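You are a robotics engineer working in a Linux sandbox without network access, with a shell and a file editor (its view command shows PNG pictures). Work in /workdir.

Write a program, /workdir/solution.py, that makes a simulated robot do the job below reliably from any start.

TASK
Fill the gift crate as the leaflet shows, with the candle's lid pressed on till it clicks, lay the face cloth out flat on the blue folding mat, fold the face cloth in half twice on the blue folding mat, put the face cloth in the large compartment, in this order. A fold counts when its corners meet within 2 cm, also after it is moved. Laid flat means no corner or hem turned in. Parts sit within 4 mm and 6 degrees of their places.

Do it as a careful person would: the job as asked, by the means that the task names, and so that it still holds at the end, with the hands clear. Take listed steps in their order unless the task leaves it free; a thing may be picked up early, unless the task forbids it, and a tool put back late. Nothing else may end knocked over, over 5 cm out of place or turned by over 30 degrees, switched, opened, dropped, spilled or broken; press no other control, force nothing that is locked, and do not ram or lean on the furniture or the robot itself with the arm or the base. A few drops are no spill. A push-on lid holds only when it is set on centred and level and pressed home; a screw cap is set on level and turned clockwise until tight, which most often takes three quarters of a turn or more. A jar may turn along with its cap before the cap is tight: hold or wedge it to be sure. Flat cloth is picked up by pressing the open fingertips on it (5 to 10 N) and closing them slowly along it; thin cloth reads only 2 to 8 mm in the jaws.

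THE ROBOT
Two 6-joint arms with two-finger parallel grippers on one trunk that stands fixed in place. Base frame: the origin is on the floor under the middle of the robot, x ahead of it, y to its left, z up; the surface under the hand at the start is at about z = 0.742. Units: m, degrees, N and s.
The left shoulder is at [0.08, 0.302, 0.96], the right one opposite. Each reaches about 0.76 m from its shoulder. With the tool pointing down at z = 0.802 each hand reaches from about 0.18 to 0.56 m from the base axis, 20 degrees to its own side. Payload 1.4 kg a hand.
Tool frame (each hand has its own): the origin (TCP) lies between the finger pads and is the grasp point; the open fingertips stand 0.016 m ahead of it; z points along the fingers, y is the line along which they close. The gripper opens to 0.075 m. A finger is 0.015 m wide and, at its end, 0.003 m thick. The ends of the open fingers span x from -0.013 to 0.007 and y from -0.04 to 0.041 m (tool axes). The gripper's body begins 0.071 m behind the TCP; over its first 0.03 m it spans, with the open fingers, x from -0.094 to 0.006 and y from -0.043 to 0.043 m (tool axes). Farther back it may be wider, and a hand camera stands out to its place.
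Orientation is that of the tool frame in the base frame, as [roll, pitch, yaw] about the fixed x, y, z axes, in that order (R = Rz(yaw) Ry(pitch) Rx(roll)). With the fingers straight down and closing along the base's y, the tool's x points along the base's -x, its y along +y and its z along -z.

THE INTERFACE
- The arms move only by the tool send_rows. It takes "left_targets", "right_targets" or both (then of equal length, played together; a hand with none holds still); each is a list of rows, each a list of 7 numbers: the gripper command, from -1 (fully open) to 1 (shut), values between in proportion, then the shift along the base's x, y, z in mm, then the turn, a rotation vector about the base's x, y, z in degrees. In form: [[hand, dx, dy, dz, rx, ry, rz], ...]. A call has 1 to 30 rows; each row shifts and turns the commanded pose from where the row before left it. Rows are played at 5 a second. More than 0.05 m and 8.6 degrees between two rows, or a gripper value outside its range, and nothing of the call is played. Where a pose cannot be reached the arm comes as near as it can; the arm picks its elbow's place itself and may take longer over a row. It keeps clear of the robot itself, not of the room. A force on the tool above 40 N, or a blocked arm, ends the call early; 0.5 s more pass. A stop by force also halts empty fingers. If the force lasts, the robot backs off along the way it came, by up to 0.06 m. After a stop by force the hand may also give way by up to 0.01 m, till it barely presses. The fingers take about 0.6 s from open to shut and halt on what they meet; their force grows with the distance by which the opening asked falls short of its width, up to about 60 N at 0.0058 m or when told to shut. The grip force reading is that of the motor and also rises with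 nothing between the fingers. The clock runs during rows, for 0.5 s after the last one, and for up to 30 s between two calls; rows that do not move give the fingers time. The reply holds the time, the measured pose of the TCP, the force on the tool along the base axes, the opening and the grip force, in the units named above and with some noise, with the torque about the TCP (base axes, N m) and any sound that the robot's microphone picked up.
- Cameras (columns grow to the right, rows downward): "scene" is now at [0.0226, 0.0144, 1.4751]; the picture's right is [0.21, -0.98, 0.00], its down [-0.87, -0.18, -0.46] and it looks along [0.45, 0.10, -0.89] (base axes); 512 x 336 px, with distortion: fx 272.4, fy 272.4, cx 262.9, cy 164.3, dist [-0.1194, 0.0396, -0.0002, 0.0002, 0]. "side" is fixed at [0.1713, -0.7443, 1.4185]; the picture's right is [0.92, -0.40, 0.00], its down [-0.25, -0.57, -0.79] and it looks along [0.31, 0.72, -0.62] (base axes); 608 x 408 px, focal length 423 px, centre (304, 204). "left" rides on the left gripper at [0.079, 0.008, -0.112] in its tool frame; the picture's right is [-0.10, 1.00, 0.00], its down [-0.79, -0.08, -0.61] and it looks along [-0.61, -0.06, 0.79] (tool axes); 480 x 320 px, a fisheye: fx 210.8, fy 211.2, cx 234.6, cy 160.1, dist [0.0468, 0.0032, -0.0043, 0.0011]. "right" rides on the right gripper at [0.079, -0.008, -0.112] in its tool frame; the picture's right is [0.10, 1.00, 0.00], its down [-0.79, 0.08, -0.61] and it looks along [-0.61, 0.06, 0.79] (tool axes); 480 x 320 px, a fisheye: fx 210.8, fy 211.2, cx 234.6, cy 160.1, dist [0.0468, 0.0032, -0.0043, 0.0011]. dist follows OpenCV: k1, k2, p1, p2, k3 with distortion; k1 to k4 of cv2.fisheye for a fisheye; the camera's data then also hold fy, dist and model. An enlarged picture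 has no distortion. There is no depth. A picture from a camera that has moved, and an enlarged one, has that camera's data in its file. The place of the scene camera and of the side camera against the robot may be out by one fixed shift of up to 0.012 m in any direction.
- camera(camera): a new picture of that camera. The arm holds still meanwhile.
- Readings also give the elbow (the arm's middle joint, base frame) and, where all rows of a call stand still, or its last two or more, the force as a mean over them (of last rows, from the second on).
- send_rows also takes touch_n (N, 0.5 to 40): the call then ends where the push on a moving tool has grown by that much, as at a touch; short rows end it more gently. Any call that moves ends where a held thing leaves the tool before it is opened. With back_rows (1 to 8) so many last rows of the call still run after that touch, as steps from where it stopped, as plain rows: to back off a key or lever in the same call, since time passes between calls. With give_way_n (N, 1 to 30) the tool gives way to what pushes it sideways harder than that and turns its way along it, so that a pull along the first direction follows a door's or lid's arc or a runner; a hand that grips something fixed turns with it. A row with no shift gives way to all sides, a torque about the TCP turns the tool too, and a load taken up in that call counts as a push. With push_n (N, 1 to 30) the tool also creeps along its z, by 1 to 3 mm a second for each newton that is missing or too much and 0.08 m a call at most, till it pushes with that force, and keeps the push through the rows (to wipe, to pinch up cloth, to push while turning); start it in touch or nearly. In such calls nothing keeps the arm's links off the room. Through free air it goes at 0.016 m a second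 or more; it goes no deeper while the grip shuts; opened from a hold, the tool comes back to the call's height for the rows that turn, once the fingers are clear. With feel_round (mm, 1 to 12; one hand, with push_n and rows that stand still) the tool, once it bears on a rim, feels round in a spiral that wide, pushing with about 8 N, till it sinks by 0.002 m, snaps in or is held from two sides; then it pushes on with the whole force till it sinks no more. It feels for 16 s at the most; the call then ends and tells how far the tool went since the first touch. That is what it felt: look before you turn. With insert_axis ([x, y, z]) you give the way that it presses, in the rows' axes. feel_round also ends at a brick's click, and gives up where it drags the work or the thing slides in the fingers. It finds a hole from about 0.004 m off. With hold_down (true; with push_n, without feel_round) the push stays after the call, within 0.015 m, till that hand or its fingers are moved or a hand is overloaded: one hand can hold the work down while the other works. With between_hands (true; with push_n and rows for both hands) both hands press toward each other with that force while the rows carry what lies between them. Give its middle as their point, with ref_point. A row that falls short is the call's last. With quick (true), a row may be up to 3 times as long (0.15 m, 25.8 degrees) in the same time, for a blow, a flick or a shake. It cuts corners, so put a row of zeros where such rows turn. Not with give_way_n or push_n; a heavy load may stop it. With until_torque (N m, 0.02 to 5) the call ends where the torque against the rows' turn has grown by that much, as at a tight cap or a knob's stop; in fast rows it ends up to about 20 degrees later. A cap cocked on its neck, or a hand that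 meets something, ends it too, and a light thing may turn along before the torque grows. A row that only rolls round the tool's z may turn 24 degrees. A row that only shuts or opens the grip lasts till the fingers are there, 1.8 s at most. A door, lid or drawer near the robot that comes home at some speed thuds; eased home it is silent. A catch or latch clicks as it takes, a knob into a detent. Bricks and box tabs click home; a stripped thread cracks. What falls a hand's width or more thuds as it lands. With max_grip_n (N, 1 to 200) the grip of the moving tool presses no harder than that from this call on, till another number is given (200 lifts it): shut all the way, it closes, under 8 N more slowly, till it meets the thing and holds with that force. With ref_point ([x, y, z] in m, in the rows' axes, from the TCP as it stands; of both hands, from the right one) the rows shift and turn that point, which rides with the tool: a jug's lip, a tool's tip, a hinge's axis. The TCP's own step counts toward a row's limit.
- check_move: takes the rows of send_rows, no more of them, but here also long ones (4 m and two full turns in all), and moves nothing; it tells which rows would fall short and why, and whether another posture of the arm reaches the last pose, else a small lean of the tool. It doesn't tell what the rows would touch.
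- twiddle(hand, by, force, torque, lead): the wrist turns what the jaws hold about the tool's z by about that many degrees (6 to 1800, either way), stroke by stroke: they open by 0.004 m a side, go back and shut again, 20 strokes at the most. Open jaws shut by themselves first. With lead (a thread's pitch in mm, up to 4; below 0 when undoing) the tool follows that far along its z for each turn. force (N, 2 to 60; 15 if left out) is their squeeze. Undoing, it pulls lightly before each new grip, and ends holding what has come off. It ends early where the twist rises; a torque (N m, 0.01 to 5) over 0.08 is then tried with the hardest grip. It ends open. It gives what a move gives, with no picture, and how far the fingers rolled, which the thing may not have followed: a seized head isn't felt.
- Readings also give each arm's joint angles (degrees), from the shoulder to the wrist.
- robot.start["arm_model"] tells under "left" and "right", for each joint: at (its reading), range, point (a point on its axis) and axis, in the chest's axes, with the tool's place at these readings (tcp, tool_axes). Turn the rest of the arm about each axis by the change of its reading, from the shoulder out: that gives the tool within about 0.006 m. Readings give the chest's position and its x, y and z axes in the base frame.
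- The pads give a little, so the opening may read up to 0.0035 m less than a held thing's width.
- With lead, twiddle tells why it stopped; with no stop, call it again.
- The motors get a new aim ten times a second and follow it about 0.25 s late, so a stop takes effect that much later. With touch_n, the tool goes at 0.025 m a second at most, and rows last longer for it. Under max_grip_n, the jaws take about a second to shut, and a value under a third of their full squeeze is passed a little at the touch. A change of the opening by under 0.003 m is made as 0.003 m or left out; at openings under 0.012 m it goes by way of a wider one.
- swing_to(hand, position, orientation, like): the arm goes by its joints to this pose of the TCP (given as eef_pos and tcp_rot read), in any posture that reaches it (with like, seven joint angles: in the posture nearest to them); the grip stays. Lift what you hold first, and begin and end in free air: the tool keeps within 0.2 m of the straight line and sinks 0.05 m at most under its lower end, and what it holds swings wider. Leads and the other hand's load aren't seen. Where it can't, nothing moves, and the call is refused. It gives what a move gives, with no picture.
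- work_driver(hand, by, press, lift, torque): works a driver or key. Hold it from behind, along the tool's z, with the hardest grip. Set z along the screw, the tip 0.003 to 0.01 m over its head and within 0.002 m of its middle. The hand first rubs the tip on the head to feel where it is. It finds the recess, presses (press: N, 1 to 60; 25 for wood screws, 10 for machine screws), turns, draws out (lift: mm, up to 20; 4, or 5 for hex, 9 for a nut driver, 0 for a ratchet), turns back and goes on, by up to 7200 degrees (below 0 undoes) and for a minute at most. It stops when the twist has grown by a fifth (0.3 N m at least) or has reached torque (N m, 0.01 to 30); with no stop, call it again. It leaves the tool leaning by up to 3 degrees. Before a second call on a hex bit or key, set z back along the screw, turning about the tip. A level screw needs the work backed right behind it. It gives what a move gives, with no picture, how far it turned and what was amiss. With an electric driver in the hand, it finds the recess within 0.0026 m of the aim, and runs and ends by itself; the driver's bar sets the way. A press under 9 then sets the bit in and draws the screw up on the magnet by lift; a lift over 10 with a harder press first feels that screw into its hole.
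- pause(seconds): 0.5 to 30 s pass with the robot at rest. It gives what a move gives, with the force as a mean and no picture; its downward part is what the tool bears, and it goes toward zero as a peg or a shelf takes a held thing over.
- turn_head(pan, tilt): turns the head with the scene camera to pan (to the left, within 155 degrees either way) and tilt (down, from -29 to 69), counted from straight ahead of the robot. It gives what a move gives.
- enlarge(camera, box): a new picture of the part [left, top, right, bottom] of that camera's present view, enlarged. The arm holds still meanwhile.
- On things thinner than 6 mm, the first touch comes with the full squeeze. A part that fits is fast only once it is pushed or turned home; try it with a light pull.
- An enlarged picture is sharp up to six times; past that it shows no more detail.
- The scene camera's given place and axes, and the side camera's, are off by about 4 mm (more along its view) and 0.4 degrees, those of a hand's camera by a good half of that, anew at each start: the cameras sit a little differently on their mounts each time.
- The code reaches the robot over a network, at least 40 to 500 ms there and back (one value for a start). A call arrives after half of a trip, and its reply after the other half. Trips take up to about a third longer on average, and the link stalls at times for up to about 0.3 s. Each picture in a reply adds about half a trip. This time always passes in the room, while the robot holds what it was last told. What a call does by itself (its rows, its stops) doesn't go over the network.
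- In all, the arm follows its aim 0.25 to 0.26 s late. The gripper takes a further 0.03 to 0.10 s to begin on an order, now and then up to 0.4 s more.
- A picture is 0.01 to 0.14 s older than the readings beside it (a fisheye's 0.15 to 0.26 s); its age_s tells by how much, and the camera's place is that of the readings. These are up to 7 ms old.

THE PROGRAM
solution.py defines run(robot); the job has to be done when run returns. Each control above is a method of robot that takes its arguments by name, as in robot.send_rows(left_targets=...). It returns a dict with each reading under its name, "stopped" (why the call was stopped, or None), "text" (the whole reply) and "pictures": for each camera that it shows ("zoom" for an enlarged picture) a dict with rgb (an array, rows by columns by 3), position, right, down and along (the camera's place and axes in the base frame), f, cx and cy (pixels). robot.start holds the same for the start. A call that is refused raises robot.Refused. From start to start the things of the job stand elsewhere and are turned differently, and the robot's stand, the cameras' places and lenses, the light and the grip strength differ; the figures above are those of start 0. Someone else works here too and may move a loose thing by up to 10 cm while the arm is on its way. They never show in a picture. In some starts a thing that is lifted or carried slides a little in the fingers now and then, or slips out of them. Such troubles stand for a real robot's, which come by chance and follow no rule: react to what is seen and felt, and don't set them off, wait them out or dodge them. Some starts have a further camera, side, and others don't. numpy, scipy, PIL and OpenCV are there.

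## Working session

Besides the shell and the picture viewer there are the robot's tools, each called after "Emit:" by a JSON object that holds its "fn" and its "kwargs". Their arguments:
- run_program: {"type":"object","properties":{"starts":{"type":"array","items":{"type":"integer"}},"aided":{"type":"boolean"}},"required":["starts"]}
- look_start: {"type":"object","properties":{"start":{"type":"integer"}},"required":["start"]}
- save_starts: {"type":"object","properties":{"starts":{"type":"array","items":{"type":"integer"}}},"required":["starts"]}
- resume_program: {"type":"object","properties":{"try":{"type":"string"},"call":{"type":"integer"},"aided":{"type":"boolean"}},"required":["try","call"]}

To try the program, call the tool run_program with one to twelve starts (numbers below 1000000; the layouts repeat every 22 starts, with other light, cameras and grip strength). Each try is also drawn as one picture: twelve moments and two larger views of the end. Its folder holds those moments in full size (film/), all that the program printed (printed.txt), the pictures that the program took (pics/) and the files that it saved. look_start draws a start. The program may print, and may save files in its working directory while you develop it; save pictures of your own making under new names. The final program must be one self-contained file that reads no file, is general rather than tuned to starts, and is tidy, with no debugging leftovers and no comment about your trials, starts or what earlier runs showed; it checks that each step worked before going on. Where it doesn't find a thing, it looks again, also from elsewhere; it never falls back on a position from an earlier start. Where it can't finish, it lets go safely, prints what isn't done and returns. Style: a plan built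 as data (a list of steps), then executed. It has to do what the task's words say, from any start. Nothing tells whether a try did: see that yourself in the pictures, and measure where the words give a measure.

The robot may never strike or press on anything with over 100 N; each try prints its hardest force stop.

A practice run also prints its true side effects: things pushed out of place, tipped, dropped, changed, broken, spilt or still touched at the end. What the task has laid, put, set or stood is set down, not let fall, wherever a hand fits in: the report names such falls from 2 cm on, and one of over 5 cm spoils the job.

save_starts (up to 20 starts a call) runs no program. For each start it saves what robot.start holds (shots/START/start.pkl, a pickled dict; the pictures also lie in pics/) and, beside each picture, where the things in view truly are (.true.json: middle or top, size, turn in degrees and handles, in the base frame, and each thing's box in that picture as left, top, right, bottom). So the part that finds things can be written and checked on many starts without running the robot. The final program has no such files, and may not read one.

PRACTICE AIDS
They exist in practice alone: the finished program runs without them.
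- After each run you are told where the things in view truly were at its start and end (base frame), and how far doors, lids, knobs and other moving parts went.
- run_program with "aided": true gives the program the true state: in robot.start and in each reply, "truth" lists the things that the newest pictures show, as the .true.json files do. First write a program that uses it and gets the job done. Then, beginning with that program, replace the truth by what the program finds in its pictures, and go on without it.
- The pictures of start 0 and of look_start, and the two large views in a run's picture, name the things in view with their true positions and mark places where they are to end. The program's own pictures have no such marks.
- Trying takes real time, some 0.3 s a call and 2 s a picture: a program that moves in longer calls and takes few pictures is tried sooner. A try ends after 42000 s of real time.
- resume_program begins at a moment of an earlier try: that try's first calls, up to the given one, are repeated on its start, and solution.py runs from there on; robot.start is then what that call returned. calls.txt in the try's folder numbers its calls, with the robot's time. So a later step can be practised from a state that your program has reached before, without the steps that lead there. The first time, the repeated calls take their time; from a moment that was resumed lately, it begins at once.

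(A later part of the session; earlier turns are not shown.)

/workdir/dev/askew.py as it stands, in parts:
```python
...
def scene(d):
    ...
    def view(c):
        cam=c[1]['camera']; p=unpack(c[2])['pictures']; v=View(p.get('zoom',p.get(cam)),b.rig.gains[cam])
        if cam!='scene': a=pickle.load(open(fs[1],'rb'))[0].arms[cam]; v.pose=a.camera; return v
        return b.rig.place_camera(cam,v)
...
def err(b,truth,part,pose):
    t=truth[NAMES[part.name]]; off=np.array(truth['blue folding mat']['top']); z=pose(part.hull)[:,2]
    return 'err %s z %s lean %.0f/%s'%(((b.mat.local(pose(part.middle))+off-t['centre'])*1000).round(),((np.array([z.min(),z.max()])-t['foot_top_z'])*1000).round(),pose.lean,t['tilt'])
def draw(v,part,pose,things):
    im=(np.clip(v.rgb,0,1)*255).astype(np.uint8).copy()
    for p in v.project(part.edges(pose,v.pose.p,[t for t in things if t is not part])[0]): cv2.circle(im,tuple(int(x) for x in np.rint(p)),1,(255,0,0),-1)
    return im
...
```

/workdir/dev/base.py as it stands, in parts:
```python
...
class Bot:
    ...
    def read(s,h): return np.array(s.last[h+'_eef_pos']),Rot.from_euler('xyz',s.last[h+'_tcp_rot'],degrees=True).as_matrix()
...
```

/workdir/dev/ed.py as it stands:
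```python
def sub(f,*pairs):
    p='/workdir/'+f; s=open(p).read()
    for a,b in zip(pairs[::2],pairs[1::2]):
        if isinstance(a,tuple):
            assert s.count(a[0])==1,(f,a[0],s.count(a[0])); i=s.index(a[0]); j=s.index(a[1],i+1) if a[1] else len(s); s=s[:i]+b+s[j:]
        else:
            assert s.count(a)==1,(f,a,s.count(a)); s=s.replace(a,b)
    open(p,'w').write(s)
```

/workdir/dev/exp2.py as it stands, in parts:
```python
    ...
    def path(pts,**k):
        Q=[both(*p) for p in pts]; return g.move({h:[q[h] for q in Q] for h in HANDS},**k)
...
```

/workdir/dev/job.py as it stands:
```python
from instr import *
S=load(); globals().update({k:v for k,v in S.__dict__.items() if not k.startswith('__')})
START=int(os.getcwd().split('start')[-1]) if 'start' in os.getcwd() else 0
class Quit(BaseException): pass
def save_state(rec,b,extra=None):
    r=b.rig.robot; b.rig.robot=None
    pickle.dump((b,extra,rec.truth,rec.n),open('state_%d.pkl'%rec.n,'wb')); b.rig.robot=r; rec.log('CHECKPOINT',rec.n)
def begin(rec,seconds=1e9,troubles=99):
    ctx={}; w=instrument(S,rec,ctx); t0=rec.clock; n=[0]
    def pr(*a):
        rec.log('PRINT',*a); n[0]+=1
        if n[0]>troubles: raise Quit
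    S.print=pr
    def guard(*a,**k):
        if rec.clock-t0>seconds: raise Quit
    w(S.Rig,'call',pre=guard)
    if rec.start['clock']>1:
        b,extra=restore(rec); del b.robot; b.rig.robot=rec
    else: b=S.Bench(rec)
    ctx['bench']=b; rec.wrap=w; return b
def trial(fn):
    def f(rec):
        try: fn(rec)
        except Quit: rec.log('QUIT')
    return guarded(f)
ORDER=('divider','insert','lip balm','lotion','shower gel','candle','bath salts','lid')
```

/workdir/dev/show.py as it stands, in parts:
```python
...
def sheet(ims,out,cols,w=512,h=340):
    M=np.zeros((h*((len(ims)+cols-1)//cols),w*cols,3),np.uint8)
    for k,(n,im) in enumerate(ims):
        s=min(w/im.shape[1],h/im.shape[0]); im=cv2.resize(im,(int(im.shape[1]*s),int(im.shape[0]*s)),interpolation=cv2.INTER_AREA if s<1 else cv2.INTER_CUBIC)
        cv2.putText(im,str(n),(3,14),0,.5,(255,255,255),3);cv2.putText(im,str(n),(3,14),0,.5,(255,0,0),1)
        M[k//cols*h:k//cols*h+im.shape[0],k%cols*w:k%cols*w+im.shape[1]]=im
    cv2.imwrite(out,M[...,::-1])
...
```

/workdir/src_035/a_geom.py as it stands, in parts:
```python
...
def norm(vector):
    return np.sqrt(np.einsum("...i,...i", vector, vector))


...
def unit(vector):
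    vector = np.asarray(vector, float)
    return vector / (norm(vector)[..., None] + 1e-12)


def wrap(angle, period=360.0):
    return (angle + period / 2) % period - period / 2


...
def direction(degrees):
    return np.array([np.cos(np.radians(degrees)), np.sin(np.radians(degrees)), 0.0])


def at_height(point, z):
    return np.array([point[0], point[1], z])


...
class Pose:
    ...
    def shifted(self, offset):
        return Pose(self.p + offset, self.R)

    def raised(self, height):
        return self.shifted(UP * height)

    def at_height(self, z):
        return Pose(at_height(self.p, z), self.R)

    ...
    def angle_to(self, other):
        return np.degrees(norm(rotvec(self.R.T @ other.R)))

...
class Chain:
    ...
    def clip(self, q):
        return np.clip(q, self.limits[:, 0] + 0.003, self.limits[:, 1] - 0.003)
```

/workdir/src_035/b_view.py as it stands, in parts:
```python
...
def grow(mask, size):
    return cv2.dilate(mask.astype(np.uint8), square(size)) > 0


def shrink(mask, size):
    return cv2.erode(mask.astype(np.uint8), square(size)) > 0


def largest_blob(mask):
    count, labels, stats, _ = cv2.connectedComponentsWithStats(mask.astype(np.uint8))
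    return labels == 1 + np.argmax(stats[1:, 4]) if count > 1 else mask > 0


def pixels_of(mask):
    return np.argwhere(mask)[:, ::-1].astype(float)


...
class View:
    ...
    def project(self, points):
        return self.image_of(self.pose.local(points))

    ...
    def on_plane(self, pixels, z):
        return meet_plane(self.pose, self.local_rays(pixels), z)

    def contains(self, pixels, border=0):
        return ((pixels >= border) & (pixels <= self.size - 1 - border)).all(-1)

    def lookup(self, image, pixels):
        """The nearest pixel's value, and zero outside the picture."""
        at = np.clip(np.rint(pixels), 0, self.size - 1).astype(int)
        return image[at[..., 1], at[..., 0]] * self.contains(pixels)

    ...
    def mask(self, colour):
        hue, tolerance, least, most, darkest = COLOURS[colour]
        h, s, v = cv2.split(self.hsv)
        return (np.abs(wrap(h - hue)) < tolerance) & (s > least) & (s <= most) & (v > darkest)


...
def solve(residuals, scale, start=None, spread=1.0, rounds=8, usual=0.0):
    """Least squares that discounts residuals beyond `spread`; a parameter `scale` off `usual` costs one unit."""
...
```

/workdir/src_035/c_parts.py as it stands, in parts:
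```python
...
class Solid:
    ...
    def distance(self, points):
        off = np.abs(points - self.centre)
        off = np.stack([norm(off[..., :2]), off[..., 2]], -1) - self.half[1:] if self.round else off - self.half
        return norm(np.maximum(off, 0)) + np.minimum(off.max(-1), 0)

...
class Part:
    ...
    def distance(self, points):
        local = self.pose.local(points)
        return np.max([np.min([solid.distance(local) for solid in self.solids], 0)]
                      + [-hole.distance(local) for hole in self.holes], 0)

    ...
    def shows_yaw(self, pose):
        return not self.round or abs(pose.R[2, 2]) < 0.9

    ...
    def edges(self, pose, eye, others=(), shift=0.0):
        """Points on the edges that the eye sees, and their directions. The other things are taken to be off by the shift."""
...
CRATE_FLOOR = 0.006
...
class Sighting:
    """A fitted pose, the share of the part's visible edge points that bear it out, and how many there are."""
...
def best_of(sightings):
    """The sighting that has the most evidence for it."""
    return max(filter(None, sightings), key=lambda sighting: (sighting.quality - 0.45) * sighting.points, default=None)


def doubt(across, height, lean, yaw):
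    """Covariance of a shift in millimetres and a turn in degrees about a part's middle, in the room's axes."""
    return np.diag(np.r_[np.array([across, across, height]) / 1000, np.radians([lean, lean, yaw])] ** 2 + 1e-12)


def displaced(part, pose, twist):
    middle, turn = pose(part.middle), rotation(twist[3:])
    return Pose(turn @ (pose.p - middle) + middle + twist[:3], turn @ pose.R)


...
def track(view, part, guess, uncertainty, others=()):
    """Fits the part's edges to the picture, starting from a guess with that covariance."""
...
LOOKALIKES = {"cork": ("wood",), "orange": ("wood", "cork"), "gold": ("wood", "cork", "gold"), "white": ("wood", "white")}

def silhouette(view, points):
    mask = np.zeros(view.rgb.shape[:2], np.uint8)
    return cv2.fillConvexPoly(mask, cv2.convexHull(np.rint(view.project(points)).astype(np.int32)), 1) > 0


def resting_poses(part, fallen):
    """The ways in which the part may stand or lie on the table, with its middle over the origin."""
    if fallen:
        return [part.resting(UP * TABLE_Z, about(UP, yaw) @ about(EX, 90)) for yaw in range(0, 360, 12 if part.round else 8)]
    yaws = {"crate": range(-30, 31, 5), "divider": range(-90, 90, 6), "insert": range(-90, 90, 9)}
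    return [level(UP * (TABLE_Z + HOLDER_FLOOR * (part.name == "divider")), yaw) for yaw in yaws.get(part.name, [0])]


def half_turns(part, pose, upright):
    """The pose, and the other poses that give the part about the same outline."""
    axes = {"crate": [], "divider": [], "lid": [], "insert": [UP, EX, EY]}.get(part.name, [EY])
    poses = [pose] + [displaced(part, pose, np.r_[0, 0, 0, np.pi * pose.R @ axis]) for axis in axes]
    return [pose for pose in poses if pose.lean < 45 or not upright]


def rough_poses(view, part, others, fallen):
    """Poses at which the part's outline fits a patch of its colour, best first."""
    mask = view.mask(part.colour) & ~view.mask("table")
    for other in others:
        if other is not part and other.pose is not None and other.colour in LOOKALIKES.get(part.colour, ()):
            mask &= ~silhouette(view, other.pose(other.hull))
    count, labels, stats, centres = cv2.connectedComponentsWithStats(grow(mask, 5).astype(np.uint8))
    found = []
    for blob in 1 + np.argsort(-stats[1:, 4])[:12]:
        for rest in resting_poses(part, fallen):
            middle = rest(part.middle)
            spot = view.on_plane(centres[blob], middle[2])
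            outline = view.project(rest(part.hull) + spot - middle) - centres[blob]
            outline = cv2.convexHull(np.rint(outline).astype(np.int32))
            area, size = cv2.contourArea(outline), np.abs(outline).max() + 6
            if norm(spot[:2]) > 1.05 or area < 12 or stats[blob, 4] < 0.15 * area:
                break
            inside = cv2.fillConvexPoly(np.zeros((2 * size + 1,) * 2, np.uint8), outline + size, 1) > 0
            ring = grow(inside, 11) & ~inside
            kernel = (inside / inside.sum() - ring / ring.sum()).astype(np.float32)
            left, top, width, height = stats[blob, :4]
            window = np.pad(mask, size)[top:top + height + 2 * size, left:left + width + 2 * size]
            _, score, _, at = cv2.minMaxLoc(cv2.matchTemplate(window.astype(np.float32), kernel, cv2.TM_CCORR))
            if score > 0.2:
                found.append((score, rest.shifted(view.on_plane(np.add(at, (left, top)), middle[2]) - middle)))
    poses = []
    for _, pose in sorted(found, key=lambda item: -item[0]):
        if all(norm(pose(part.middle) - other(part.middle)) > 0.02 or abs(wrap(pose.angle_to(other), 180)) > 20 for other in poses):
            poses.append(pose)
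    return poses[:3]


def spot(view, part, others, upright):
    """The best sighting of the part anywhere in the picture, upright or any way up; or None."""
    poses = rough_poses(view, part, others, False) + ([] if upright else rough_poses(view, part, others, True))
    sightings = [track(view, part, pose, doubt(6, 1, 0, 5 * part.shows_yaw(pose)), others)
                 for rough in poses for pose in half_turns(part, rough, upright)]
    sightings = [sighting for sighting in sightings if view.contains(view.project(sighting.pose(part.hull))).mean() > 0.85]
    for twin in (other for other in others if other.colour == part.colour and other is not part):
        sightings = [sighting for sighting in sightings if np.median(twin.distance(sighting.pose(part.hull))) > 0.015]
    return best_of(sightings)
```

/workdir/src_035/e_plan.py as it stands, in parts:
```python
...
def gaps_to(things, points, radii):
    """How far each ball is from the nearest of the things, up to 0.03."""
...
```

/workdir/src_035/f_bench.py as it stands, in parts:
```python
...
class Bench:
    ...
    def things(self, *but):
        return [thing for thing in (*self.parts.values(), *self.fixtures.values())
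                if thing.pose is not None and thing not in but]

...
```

View /workdir/view/a.png

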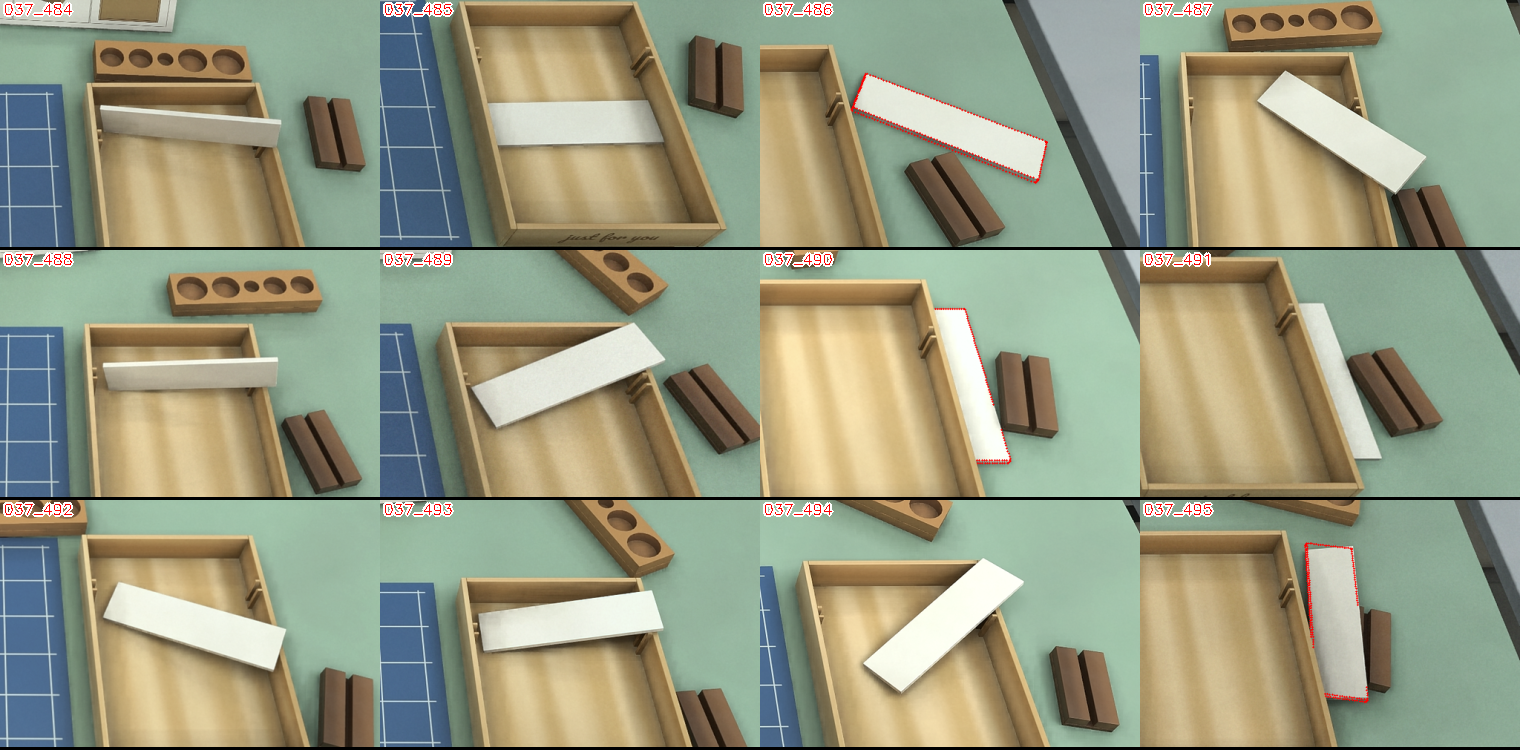

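```bash
cd /workdir/dev; cat > /tmp/s.py <<'E'
from askew import *
ims=[]
for d in '037_484 037_485 037_487 037_489 037_491 037_495'.split():
    b,truth,V=scene(d); part=b.parts['divider']
    for v in (V[2],V[5]):
        im=(np.clip(v.rgb,0,1)*255).astype(np.uint8); m=v.mask('white')&~v.mask('table'); im[m]=(255,0,255); ims.append((d,im))
sheet(ims,'/workdir/view/b.png',4,380,300)
E
PYTHONPATH=. python3 /tmp/s.py
```

```text
Traceback (most recent call last):
  File "/tmp/s.py", line 1, in <module>
    from askew import *
  File "/workdir/dev/askew.py", line 2, in <module>
    from job import *
  File "/workdir/dev/job.py", line 1, in <module>
    from instr import *
  File "/workdir/dev/instr.py", line 2, in <module>
    from rig import *
  File "/workdir/dev/rig.py", line 4, in <module>
    import glob,sys,types,pickle,time,traceback,numpy as np,cv2
ModuleNotFoundError: No module named 'cv2'
```

View /workdir/view/b.png

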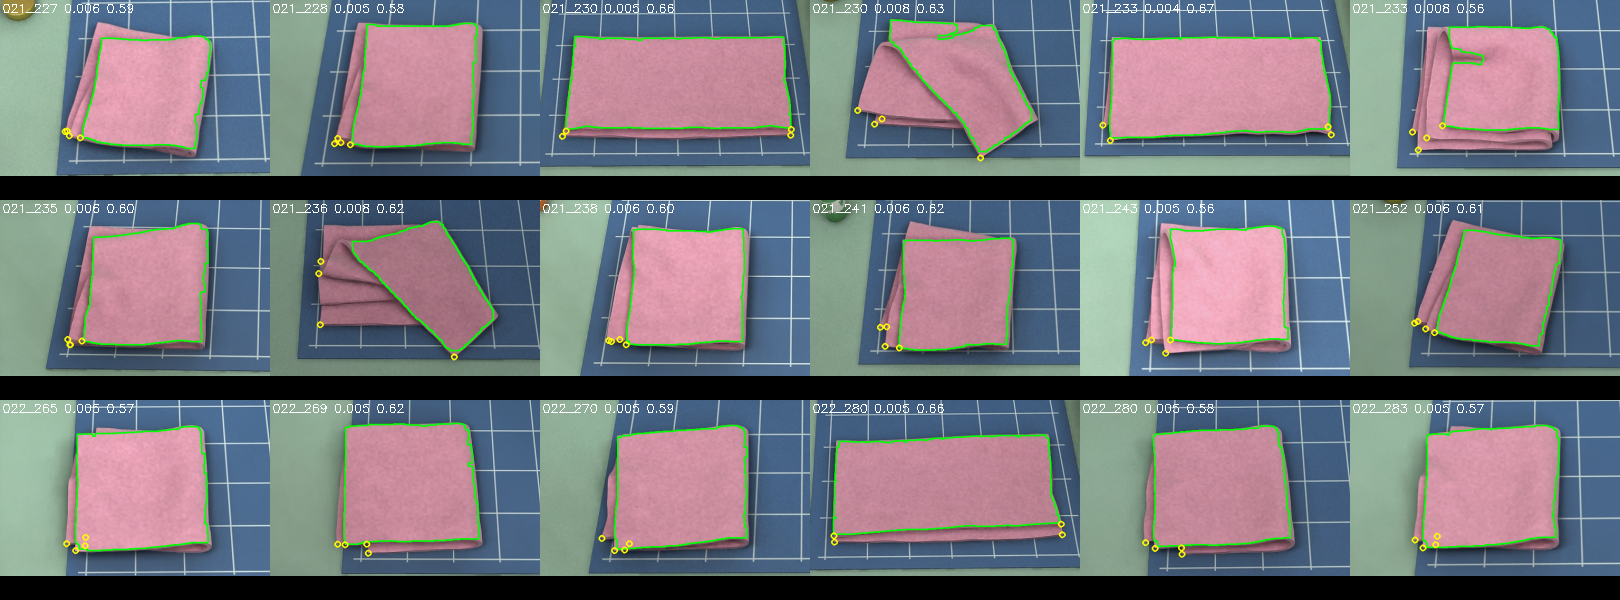

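```bash
cd /workdir/dev; cp /tmp/s.py tmp_s.py; python3 tmp_s.py && echo ok
```

```text
ok
```

View /workdir/view/b.png

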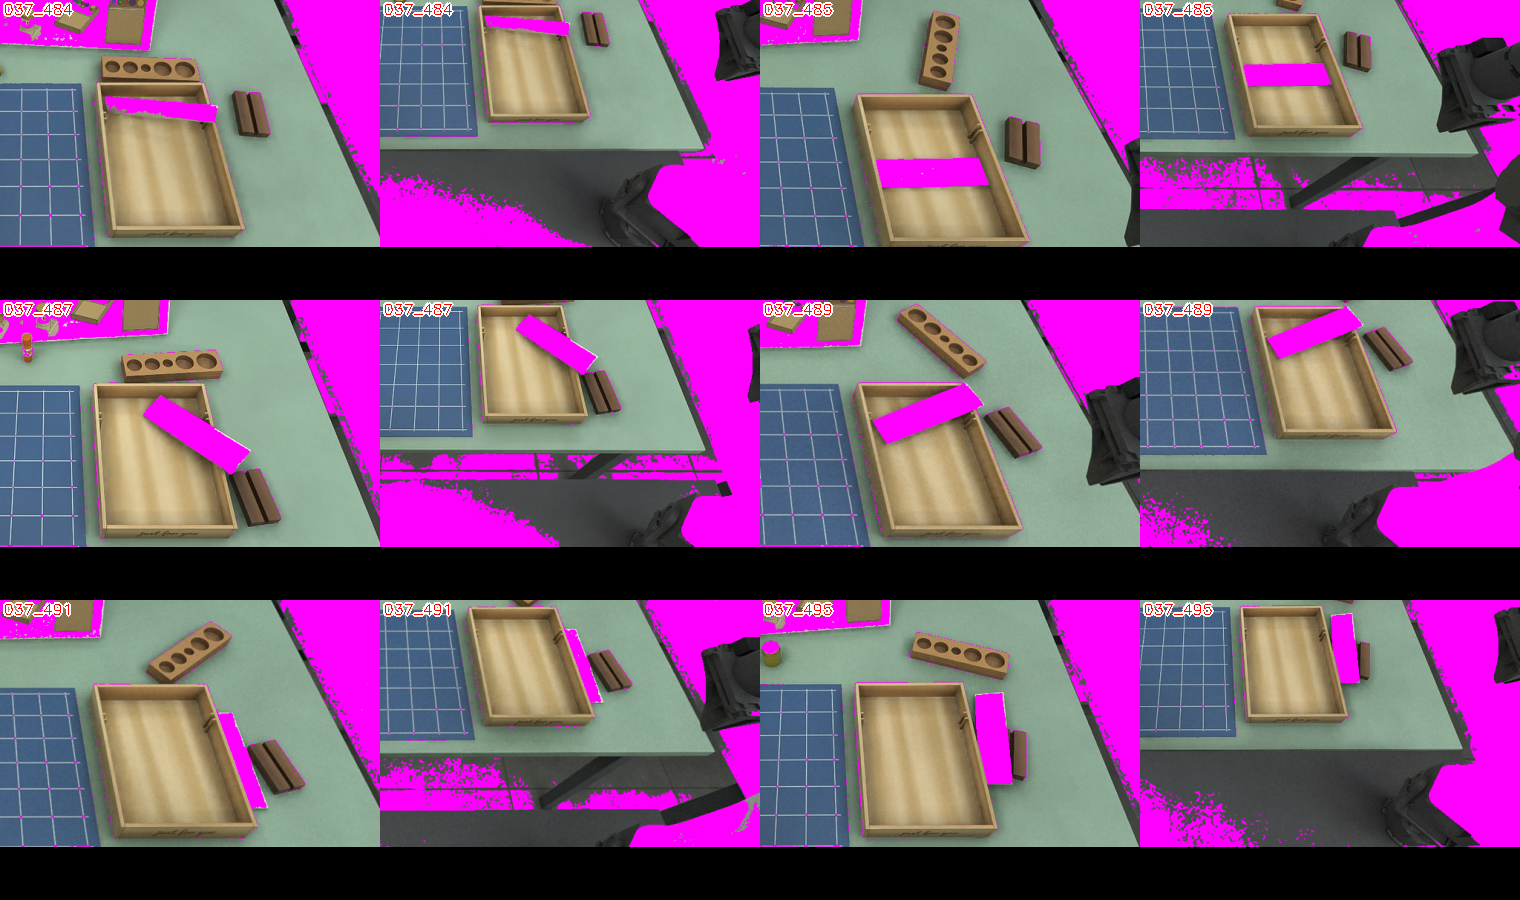

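```bash
cd /workdir; rm dev/tmp_s.py; cp -r src src_037; python3 - <<'E'
import sys; sys.path.insert(0,'dev')
from ed import sub
sub('src/c_parts.py',
'''def silhouette(view, points):
    mask = np.zeros(view.rgb.shape[:2], np.uint8)
    return cv2.fillConvexPoly(mask, cv2.convexHull(np.rint(view.project(points)).astype(np.int32)), 1) > 0
''','''def convex_mask(view, pixels):
    mask = np.zeros(view.rgb.shape[:2], np.uint8)
    return (cv2.fillConvexPoly(mask, cv2.convexHull(np.rint(pixels).astype(np.int32)), 1) if len(pixels) else mask) > 0
''',
'''def rough_poses(view, part, others, fallen):
    """Poses at which the part's outline fits a patch of its colour, best first."""
    mask = view.mask(part.colour) & ~view.mask("table")
    for other in others:
        if other is not part and other.pose is not None and other.colour in LOOKALIKES.get(part.colour, ()):
            mask &= ~silhouette(view, other.pose(other.hull))
    count,''','''def patches(view, part, others):
    """Where the part's colour shows on the table, but for those of the other things that look much the same."""
    table = view.mask("table")
    mask = view.mask(part.colour) & ~table & grow(convex_mask(view, pixels_of(shrink(table | view.mask("mat"), 9))), 31)
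    for other in others:
        if other is not part and other.pose is not None and other.colour in LOOKALIKES.get(part.colour, ()):
            mask &= ~convex_mask(view, view.project(other.pose(other.hull)))
    return mask


def rough_poses(view, part, mask, fallen):
    """Poses at which the part's outline fits a patch of the mask, best first."""
    count,''',
'''def spot(view, part, others, upright):
    """The best sighting of the part anywhere in the picture, upright or any way up; or None."""
    poses = rough_poses(view, part, others, False) + ([] if upright else rough_poses(view, part, others, True))
    sightings = [track(view, part, pose, doubt(6, 1, 0, 5 * part.shows_yaw(pose)), others)
                 for rough in poses for pose in half_turns(part, rough, upright)]
''','''def track_askew(view, part, guess, others):
    """Fits a part that may have come to lie on other things, at any height and slant."""
    nearer = 0.02 * unit(view.pose.p - guess(part.middle))
    leeway = doubt(4, 1, 10, 5) + np.outer(*[np.r_[nearer, 0, 0, 0]] * 2)
    sighting = track(view, part, guess.shifted(nearer), leeway)
    for share in (0.5, 0.25, 0.1):
        sighting = track(view, part, sighting.pose, share * leeway, others)
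    return sighting


def spot(view, part, others, upright):
    """The best sighting of the part anywhere in the picture, upright or any way up; or None."""
    mask = patches(view, part, others if upright else [other for other in others if other.name != "crate"])
    poses = rough_poses(view, part, mask, False) + ([] if upright else rough_poses(view, part, mask, True))
    sightings = [track(view, part, pose, doubt(6, 1, 0, 5 * part.shows_yaw(pose)), others)
                 for rough in poses for pose in half_turns(part, rough, upright)]
    if not upright:
        sightings += [track_askew(view, part, pose, others) for pose in poses]
''')
E
grep -n "silhouette" src/*.py; cd dev; python3 askew.py 037_{484..495}
```

```text
037_484 spot q 0.88 err [-13.  11.  24.] z [24. 24.] lean 14/13 cpu 9.0
037_485 spot q 0.92 err [  76. -273.   63.] z [43. 84.] lean 43/90 cpu 6.8
037_486 spot q 0.78 err [-316.  371.  111.] z [102. 120.] lean 73/90 cpu 7.4
037_487 spot q 0.73 err [ 12.  -4. -16.] z [-10. -21.] lean 39/75 cpu 9.0
037_488 spot q 0.89 err [-0.  0.  1.] z [1. 2.] lean 13/13 cpu 9.2
037_489 spot q 0.69 err [ 133. -299.    6.] z [15. -3.] lean 60/94 cpu 8.5
037_490 spot q 0.89 err [-264.  413.  -85.] z [-129.  -42.] lean 19/90 cpu 7.6
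037_491 spot q 0.75 err [-267.  392.  121.] z [113. 129.] lean 74/90 cpu 7.0
037_492 spot q 0.88 err [ 3. -2. -4.] z [-1. -8.] lean 96/96 cpu 9.9
037_493 spot q 0.94 err [-345.  224.  -17.] z [-27.  -5.] lean 15/90 cpu 9.8
037_494 spot q 0.88 err [-305.   80.  -71.] z [-76. -65.] lean 15/101 cpu 10.3
037_495 spot q 0.91 err [ 2. -1. -4.] z [-3. -5.] lean 69/112 cpu 7.7
```

```bash
cd /workdir/dev; cat > t.py <<'E'
from askew import *
ims=[]
for d in '037_485 037_486 037_490 037_493'.split():
    b,truth,V=scene(d); part=b.parts['divider']; part.pose=None; oth=[o for o in b.things() if o.name!='crate']
    for v in V[1:6]:
        m=patches(v,part,oth); im=(np.clip(v.rgb,0,1)*255).astype(np.uint8); im[m]=(255,0,255)
        for p in rough_poses(v,part,m,False)+rough_poses(v,part,m,True): cv2.polylines(im,[cv2.convexHull(np.rint(v.project(p(part.hull))).astype(np.int32))],True,(255,255,0),2)
        ims.append((d,im))
sheet(ims,'/workdir/view/b.png',5,310,205)
E
python3 t.py
```

```text
(no output)
```

View /workdir/view/b.png

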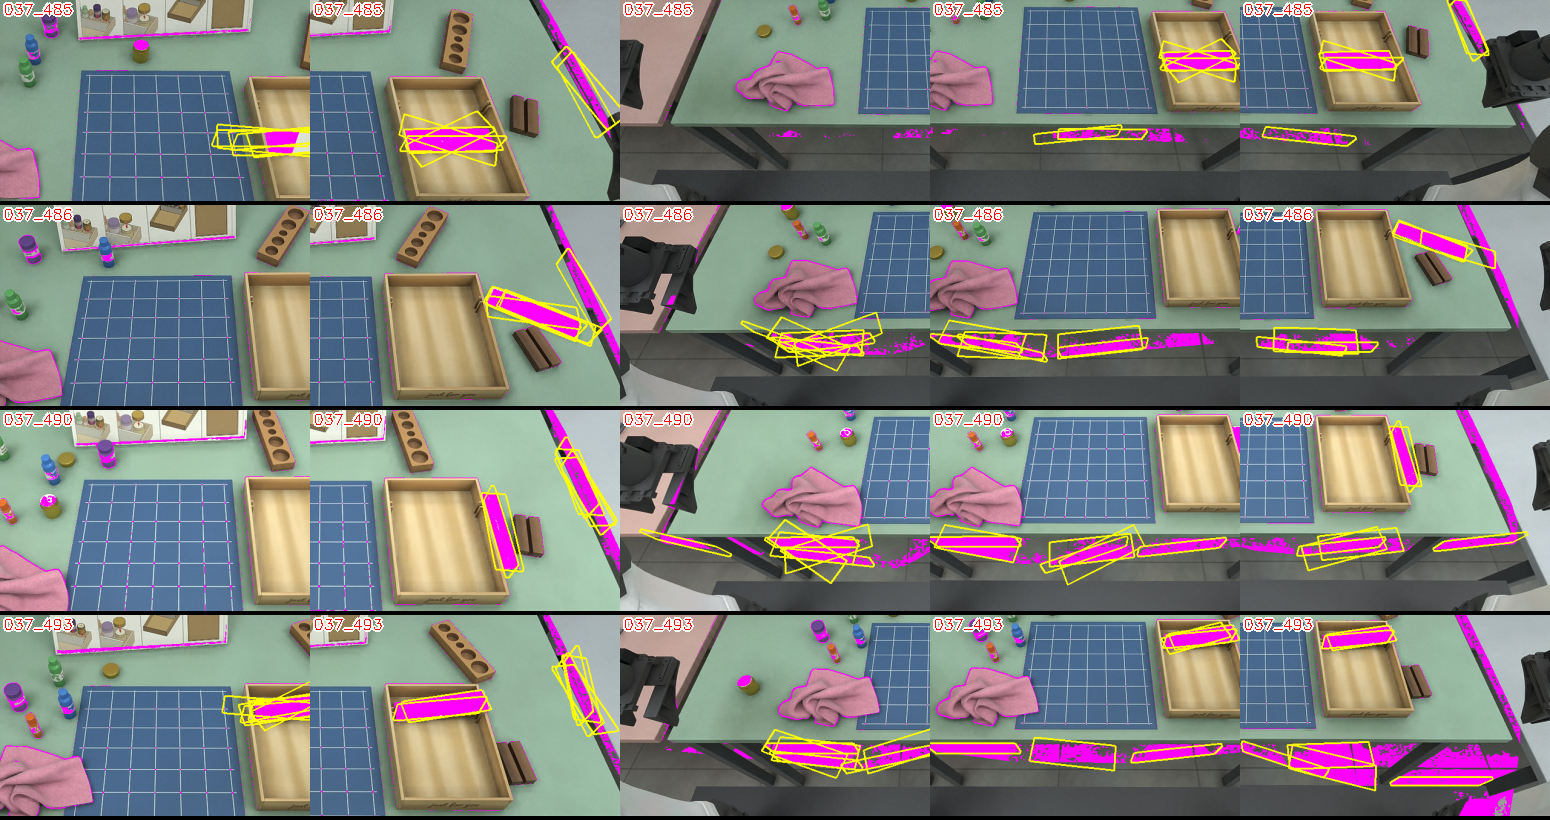

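```bash
cd /workdir; python3 - <<'E'
import sys; sys.path.insert(0,'dev')
from ed import sub
sub('src/c_parts.py',
'''def patches(view, part, others):
    """Where the part's colour shows on the table, but for those of the other things that look much the same."""
    table = view.mask("table")
    mask = view.mask(part.colour) & ~table & grow(convex_mask(view, pixels_of(shrink(table | view.mask("mat"), 9))), 31)
    for other in others:
        if other is not part and other.pose is not None and other.colour in LOOKALIKES.get(part.colour, ()):
            mask &= ~convex_mask(view, view.project(other.pose(other.hull)))
    return mask


def rough_poses(view, part, mask, fallen):
    """Poses at which the part's outline fits a patch of the mask, best first."""
    count,''','''def rough_poses(view, part, others, fallen):
    """Poses on the table at which the part's outline fits a patch of its colour, best first."""
    mask = view.mask(part.colour) & ~view.mask("table")
    for other in others:
        if other is not part and other.pose is not None and other.colour in LOOKALIKES.get(part.colour, ()):
            mask &= ~convex_mask(view, view.project(other.pose(other.hull)))
    table = convex_mask(view, pixels_of(shrink(view.mask("table") & (view.hsv[..., 2] > 0.5 * np.percentile(view.hsv[..., 2], 90)), 7)))
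    count,''',
'''            if score > 0.2:
                found.append((score, rest.shifted(view.on_plane(np.add(at, (left, top)), middle[2]) - middle)))
''','''            spot = view.on_plane(np.add(at, (left, top)), middle[2])
            if score > 0.2 and view.lookup(table, view.project(at_height(spot, TABLE_Z))):
                found.append((score, rest.shifted(spot - middle)))
''',
'''    mask = patches(view, part, others if upright else [other for other in others if other.name != "crate"])
    poses = rough_poses(view, part, mask, False) + ([] if upright else rough_poses(view, part, mask, True))
''','''    blinds = others if upright else [other for other in others if other.name != "crate"]
    poses = rough_poses(view, part, blinds, False) + ([] if upright else rough_poses(view, part, blinds, True))
''')
E
cd dev; python3 askew.py 037_{484..495}
```

```text
037_484 spot q 0.88 err [-13.  11.  24.] z [24. 24.] lean 14/13 cpu 11.2
037_485 spot q 0.88 err [  3. -15.  -6.] z [-6. -6.] lean 90/90 cpu 10.2
037_486 spot q 0.70 err [ 5. -3. -4.] z [-8.  1.] lean 83/90 cpu 8.5
037_487 spot q 0.74 err [ 11.  -4. -14.] z [ -8. -21.] lean 39/75 cpu 10.7
037_488 spot q 0.89 err [-0.  0.  1.] z [1. 2.] lean 13/13 cpu 12.2
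037_489 spot q 0.90 err [ 10.  -2. -28.] z [ -6. -50.] lean 90/94 cpu 12.1
037_490 spot q 0.82 err [-247.  725.   70.] z [47. 93.] lean 18/90 cpu 10.3
037_491 spot q 0.68 err [ 1. -9.  3.] z [-13.  19.] lean 120/90 cpu 9.1
037_492 spot q 0.88 err [ 3. -2. -4.] z [-1. -8.] lean 96/96 cpu 11.4
037_493 spot q 0.81 err [-344.  515.   91.] z [98. 85.] lean 73/90 cpu 10.9
037_494 spot q 0.81 err [-315.  586.   85.] z [100.  71.] lean 73/101 cpu 11.1
037_495 spot q 0.91 err [ 2. -1. -4.] z [-3. -5.] lean 69/112 cpu 7.5
```

```bash
cd /workdir; python3 - <<'E'
import re
s=open('src/c_parts.py').read()
i=s.index('def rough_poses')
s=s[:i]+'''def matches(view, part, others, fallen):
    """Poses on the table at which the part's outline fits a patch of its colour, each with a score."""
    mask, bright = view.mask(part.colour) & ~view.mask("table"), view.hsv[..., 2]
    for other in others:
        if other is not part and other.pose is not None and other.colour in LOOKALIKES.get(part.colour, ()):
            mask &= ~convex_mask(view, view.project(other.pose(other.hull)))
    table = convex_mask(view, pixels_of(shrink(view.mask("table") & (bright > np.percentile(bright, 90) / 2), 7)))
    count, labels, stats, centres = cv2.connectedComponentsWithStats(grow(mask, 5).astype(np.uint8))
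    for blob in 1 + np.argsort(-stats[1:, 4])[:12]:
        for rest in resting_poses(part, fallen):
            middle = rest(part.middle)
            spot = view.on_plane(centres[blob], middle[2])
            outline = view.project(rest(part.hull) + spot - middle) - centres[blob]
            outline = cv2.convexHull(np.rint(outline).astype(np.int32))
            area, size = cv2.contourArea(outline), np.abs(outline).max() + 6
            if norm(spot[:2]) > 1.05 or area < 12 or stats[blob, 4] < 0.15 * area:
                break
            inside = cv2.fillConvexPoly(np.zeros((2 * size + 1,) * 2, np.uint8), outline + size, 1) > 0
            ring = grow(inside, 11) & ~inside
            kernel = (inside / inside.sum() - ring / ring.sum()).astype(np.float32)
            left, top, width, height = stats[blob, :4]
            window = np.pad(mask, size)[top:top + height + 2 * size, left:left + width + 2 * size]
            _, score, _, at = cv2.minMaxLoc(cv2.matchTemplate(window.astype(np.float32), kernel, cv2.TM_CCORR))
            spot = view.on_plane(np.add(at, (left, top)), middle[2])
            if score > 0.2 and view.lookup(table, view.project(at_height(spot, TABLE_Z))):
                yield score, rest.shifted(spot - middle)


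def rough_poses(views, part, others, fallen):
    """The three best matches that differ from one another."""
    poses = []
    for _, pose in sorted((match for view in views for match in matches(view, part, others, fallen)), key=lambda match: -match[0]):
        if all(norm(pose(part.middle) - other(part.middle)) > 0.02 or abs(wrap(pose.angle_to(other), 180)) > 20 for other in poses):
            poses.append(pose)
    return poses[:3]


def grounded(view, part, pose, others):
    """The pose moved along the line of sight till the part rests on the table or on other things."""
    core = pose(part.middle + 0.96 * (np.r_[part.hull, (part.hull + np.roll(part.hull, 1, 0)) / 2] - part.middle))
    ray = pose(part.middle) - view.pose.p
    shifts = (TABLE_Z + np.arange(0, 0.06, 0.001) - pose(part.hull)[:, 2].min())[:, None] * ray / ray[2]
    return pose.shifted(shifts[np.argmax(gaps_to(others, core + shifts[:, None], 0).min(1) > -0.001)])


def track_askew(view, part, guess, others):
    """Fits a part that has fallen, and may lie on other things at a slant."""
    def fit(pose, share):
        return track(view, part, grounded(view, part, pose, others), share ** 2 * doubt(5, 3, 7, 5), others)

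    starts = [displaced(part, guess, np.r_[0, 0, 0, np.radians(18) * way]) for way in [0 * UP, *map(direction, range(0, 360, 60))]]
    sightings = [fit(fit(pose, 1).pose, 0.7) for pose in starts]
    return fit(fit(best_of(sightings).pose, 0.5).pose, 0.2)


def spot(view, part, others, upright):
    """The best sighting of the part anywhere in the picture, upright or any way up; or None."""
    poses = rough_poses([view], part, others, False) + ([] if upright else rough_poses([view], part, others, True))
    sightings = [track(view, part, pose, doubt(6, 1, 0, 5 * part.shows_yaw(pose)), others)
                 for rough in poses for pose in half_turns(part, rough, upright)]
    sightings = [sighting for sighting in sightings if view.contains(view.project(sighting.pose(part.hull))).mean() > 0.85]
    for twin in (other for other in others if other.colour == part.colour and other is not part):
        sightings = [sighting for sighting in sightings if np.median(twin.distance(sighting.pose(part.hull))) > 0.015]
    return best_of(sightings)
'''
open('src/c_parts.py','w').write(s)
E
cd dev; cat > t.py <<'E'
from askew import *
ims=[]; name=os.environ.get('P','divider')
for d in sys.argv[1:]:
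    b,truth,V=scene(d); part=b.parts[name]; part.pose=None; th=b.things(); oth=[o for o in th if o.name!='crate']; t=time.process_time()
    res=[]
    for fallen in (False,True):
        M=sorted((m for v in V[:6] for m in matches(v,part,oth,fallen)),key=lambda m:-m[0])
        if not M: continue
        s=track_askew(V[6],part,M[0][1],th); res.append(s)
        print(d,int(fallen),'score %.2f q %.2f n %d'%(M[0][0],s.quality,s.points),err(b,truth,part,s.pose),'cpu %.1f'%(time.process_time()-t))
    ims.append((d,draw(V[6],part,best_of(res).pose,th)))
sheet(ims,'/workdir/view/a.png',4,380,250)
E
python3 t.py 037_{484..495}
```

```text
037_484 0 score 0.70 q 0.91 n 246 err [ 2. -1. -2.] z [-2. -2.] lean 13/13 cpu 3.4
037_484 1 score 0.54 q 0.72 n 212 err [ 20.   2. -33.] z [  1. -66.] lean 70/13 cpu 7.2
037_485 0 score 0.53 q 0.60 n 314 err [-43.   6.  28.] z [-3. 59.] lean 28/90 cpu 3.4
037_485 1 score 0.86 q 0.62 n 234 err [-11.   1.  14.] z [-3. 31.] lean 100/90 cpu 7.3
037_486 0 score 0.79 q 0.62 n 276 err [-20.  14.  29.] z [ 0. 59.] lean 4/90 cpu 2.8
037_486 1 score 0.77 q 0.69 n 276 err [-0.  1.  0.] z [-0.  1.] lean 90/90 cpu 6.4
037_487 0 score 0.54 q 0.51 n 249 err [-16.  19.  39.] z [36. 41.] lean 27/75 cpu 2.9
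037_487 1 score 0.89 q 0.65 n 260 err [ 1. -0. -2.] z [-1. -3.] lean 75/75 cpu 6.4
037_488 0 score 0.85 q 0.92 n 246 err [ 2. -0. -2.] z [-2. -2.] lean 14/13 cpu 3.2
037_488 1 score 0.62 q 0.68 n 275 err [ 4. -3. -8.] z [ -2. -13.] lean 105/13 cpu 6.9
037_489 0 score 0.46 q 0.63 n 304 err [ 4. 34. 36.] z [11. 60.] lean 26/94 cpu 3.6
037_489 1 score 0.84 q 0.60 n 274 err [-1.  0.  0.] z [ 2. -1.] lean 92/94 cpu 7.8
037_490 0 score 0.85 q 0.86 n 184 err [-17.  27.  34.] z [-1. 69.] lean 26/90 cpu 2.9
037_490 1 score 0.58 q 0.77 n 270 err [-18.  20.  56.] z [20. 93.] lean 62/90 cpu 6.1
037_491 0 score 0.58 q 0.62 n 275 err [-34.  51.  59.] z [ 12. 107.] lean 18/90 cpu 3.1
037_491 1 score 0.45 q 0.68 n 252 err [-12.  14.  20.] z [14. 25.] lean 87/90 cpu 7.2
037_492 0 score 0.61 q 0.65 n 274 err [-6.  6. 14.] z [-3. 29.] lean 21/96 cpu 3.0
037_492 1 score 0.89 q 0.72 n 276 err [ 1. -0.  1.] z [ 4. -2.] lean 89/96 cpu 6.5
037_493 0 score 0.57 q 0.60 n 267 err [-10.   5.  19.] z [-4. 44.] lean 23/90 cpu 2.8
037_493 1 score 0.84 q 0.90 n 245 err [ 3. -1. -3.] z [-4. -2.] lean 90/90 cpu 6.2
037_494 0 score 0.54 q 0.00 n 140 err [-275.  614.   -9.] z [ -6. -11.] lean 0/101 cpu 2.6
037_494 1 score 0.81 q 0.59 n 267 err [-5.  5.  2.] z [-3.  9.] lean 75/101 cpu 6.2
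037_495 0 score 0.65 q 0.72 n 284 err [-42.  64.  78.] z [ 43. 113.] lean 28/112 cpu 3.2
037_495 1 score 0.88 q 0.93 n 227 err [ 0.  0. -0.] z [-0. -1.] lean 68/112 cpu 6.8
```

```bash
cd /workdir; sed -n 135,150p src/b_view.py; python3 - <<'E'
s=open('src/c_parts.py').read()
i=s.index('def track_askew'); j=s.index('def spot(')
s=s[:i]+'''def fit_patch(view, part, guess, others):
    """Fits a plain part that has fallen, and may lie on other things at any slant, to its patch of colour."""
    near = grow(convex_mask(view, view.project(guess(part.hull))), 61)
    patch = grow(largest_blob(shrink(view.mask(part.colour) & ~view.mask("table"), 3) & near), 5)
    ways = np.array([direction(angle)[:2] for angle in range(0, 360, 10)]).T
    bounds = (pixels_of(patch) @ ways).max(0, initial=-1e3)

    def sighting(pose):
        pixels = view.project(part.edges(pose, view.pose.p, others)[0])
        shape = convex_mask(view, pixels)
        return Sighting(pose, (shape & patch).sum() / (shape | patch).sum(), len(part.hull))

    def fit(pose, leeway):
        def misfit(twist):
            return (view.project(displaced(part, pose, twist)(part.hull)) @ ways).max(0) - bounds
        return grounded(view, part, displaced(part, pose, solve(misfit, np.sqrt(np.diag(leeway)), spread=4.0)), others)

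    poses = [grounded(view, part, guess, others)]
    poses += [track(view, part, guess.raised(height), doubt(6, 0, 0, 5), others).pose for height in (0, CRATE_FLOOR)]
    for way in map(direction, range(0, 360, 90)):
        pose = displaced(part, guess, np.r_[0, 0, 0, np.radians(20) * way])
        poses.append(fit(fit(fit(pose, doubt(10, 5, 10, 10)), doubt(3, 0.5, 5, 5)), doubt(2, 0.3, 3, 3)))
    return best_of(map(sighting, poses))


'''+s[j:]
open('src/c_parts.py','w').write(s)
E
cd dev; sed -i 's/track_askew/fit_patch/; s/q %.2f n/q %.3f n/' t.py; python3 t.py 037_{484..495}
```

```text
    x = np.zeros(len(scale)) if start is None else (start - usual) / scale
    for _ in range(rounds):
        now = residuals(usual + x * scale)
        slope = np.stack([residuals(usual + (x + 1e-5 * e) * scale) - now for e in eye], 1) / 1e-5
        weighted = slope.T / (1 + (now / spread) ** 2) * (np.abs(slope).max(1) < 1e4)
        step = np.linalg.solve(weighted @ slope + eye, -weighted @ now - x)
        x = x + step
        if np.abs(step).max() < 2e-3:
            break
    return usual + x * scale


# ---------------------------------------------------------------- the mat

def mat_features(view):
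    """Pixels on the mat's grid lines, just inside its border, and on the table just outside it."""
037_484 0 score 0.70 q 0.863 n 140 err [ 2. -1.  2.] z [-3.  7.] lean 19/13 cpu 2.6
037_484 1 score 0.54 q 0.805 n 140 err [ 9. -3.  0.] z [ 9. -8.] lean 61/13 cpu 5.6
037_485 0 score 0.53 q 0.857 n 140 err [-15.   4.  27.] z [-3. 56.] lean 25/90 cpu 2.6
037_485 1 score 0.86 q 0.955 n 140 err [ -0. -12.  -0.] z [-0. -0.] lean 90/90 cpu 5.7
037_486 0 score 0.79 q 0.902 n 140 err [-19.  14.  28.] z [ 5. 51.] lean 0/90 cpu 2.1
037_486 1 score 0.77 q 0.954 n 140 err [-1.  3.  3.] z [0. 6.] lean 83/90 cpu 5.2
037_487 0 score 0.54 q 0.968 n 140 err [ 1.  0. -1.] z [ 0. -3.] lean 75/75 cpu 2.3
037_487 1 score 0.89 q 0.970 n 140 err [ 1.  0. -2.] z [ 0. -3.] lean 75/75 cpu 5.3
037_488 0 score 0.85 q 0.975 n 140 err [ 2.  1. -1.] z [-3.  2.] lean 15/13 cpu 2.8
037_488 1 score 0.62 q 0.865 n 140 err [ 15.  -5. -15.] z [ -2. -28.] lean 109/13 cpu 6.1
037_489 0 score 0.46 q 0.882 n 140 err [-13.  15.  25.] z [31. 20.] lean 58/94 cpu 3.1
037_489 1 score 0.84 q 0.980 n 140 err [ 1. -0. -0.] z [ 1. -2.] lean 94/94 cpu 7.0
037_490 0 score 0.85 q 0.851 n 140 err [-15.   2.  23.] z [ 0. 46.] lean 0/90 cpu 2.3
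037_490 1 score 0.58 q 0.942 n 140 err [-3.  3.  6.] z [6. 6.] lean 90/90 cpu 4.9
037_491 0 score 0.58 q 0.853 n 140 err [-18.   7.  23.] z [ 0. 46.] lean 0/90 cpu 2.5
037_491 1 score 0.45 q 0.923 n 140 err [-0.  0. -0.] z [-0. -0.] lean 90/90 cpu 5.9
037_492 0 score 0.61 q 0.889 n 140 err [-3.  0.  1.] z [-2.  3.] lean 21/96 cpu 2.5
037_492 1 score 0.89 q 0.948 n 140 err [-2.  2.  6.] z [11. -0.] lean 87/96 cpu 5.5
037_493 0 score 0.57 q 0.930 n 140 err [-35.  25.  46.] z [-5. 97.] lean 36/90 cpu 2.4
037_493 1 score 0.84 q 0.977 n 140 err [ 2.  0. -1.] z [-3.  2.] lean 87/90 cpu 5.2
037_494 0 score 0.54 q nan n 140 err [-275.  614.   -9.] z [ -6. -11.] lean 0/101 cpu 2.6
037_494 1 score 0.81 q 0.979 n 140 err [ 1. -1. -1.] z [ 0. -1.] lean 77/101 cpu 5.8
037_495 0 score 0.65 q 0.840 n 140 err [-7. 11. 25.] z [24. 25.] lean 82/112 cpu 2.7
037_495 1 score 0.88 q 0.931 n 140 err [-2.  1.  3.] z [ 16. -11.] lean 90/112 cpu 5.8/workdir/src/c_parts.py:323: RuntimeWarning: invalid value encountered in scalar divide
  return Sighting(pose, (shape & patch).sum() / (shape | patch).sum(), len(part.hull))
```

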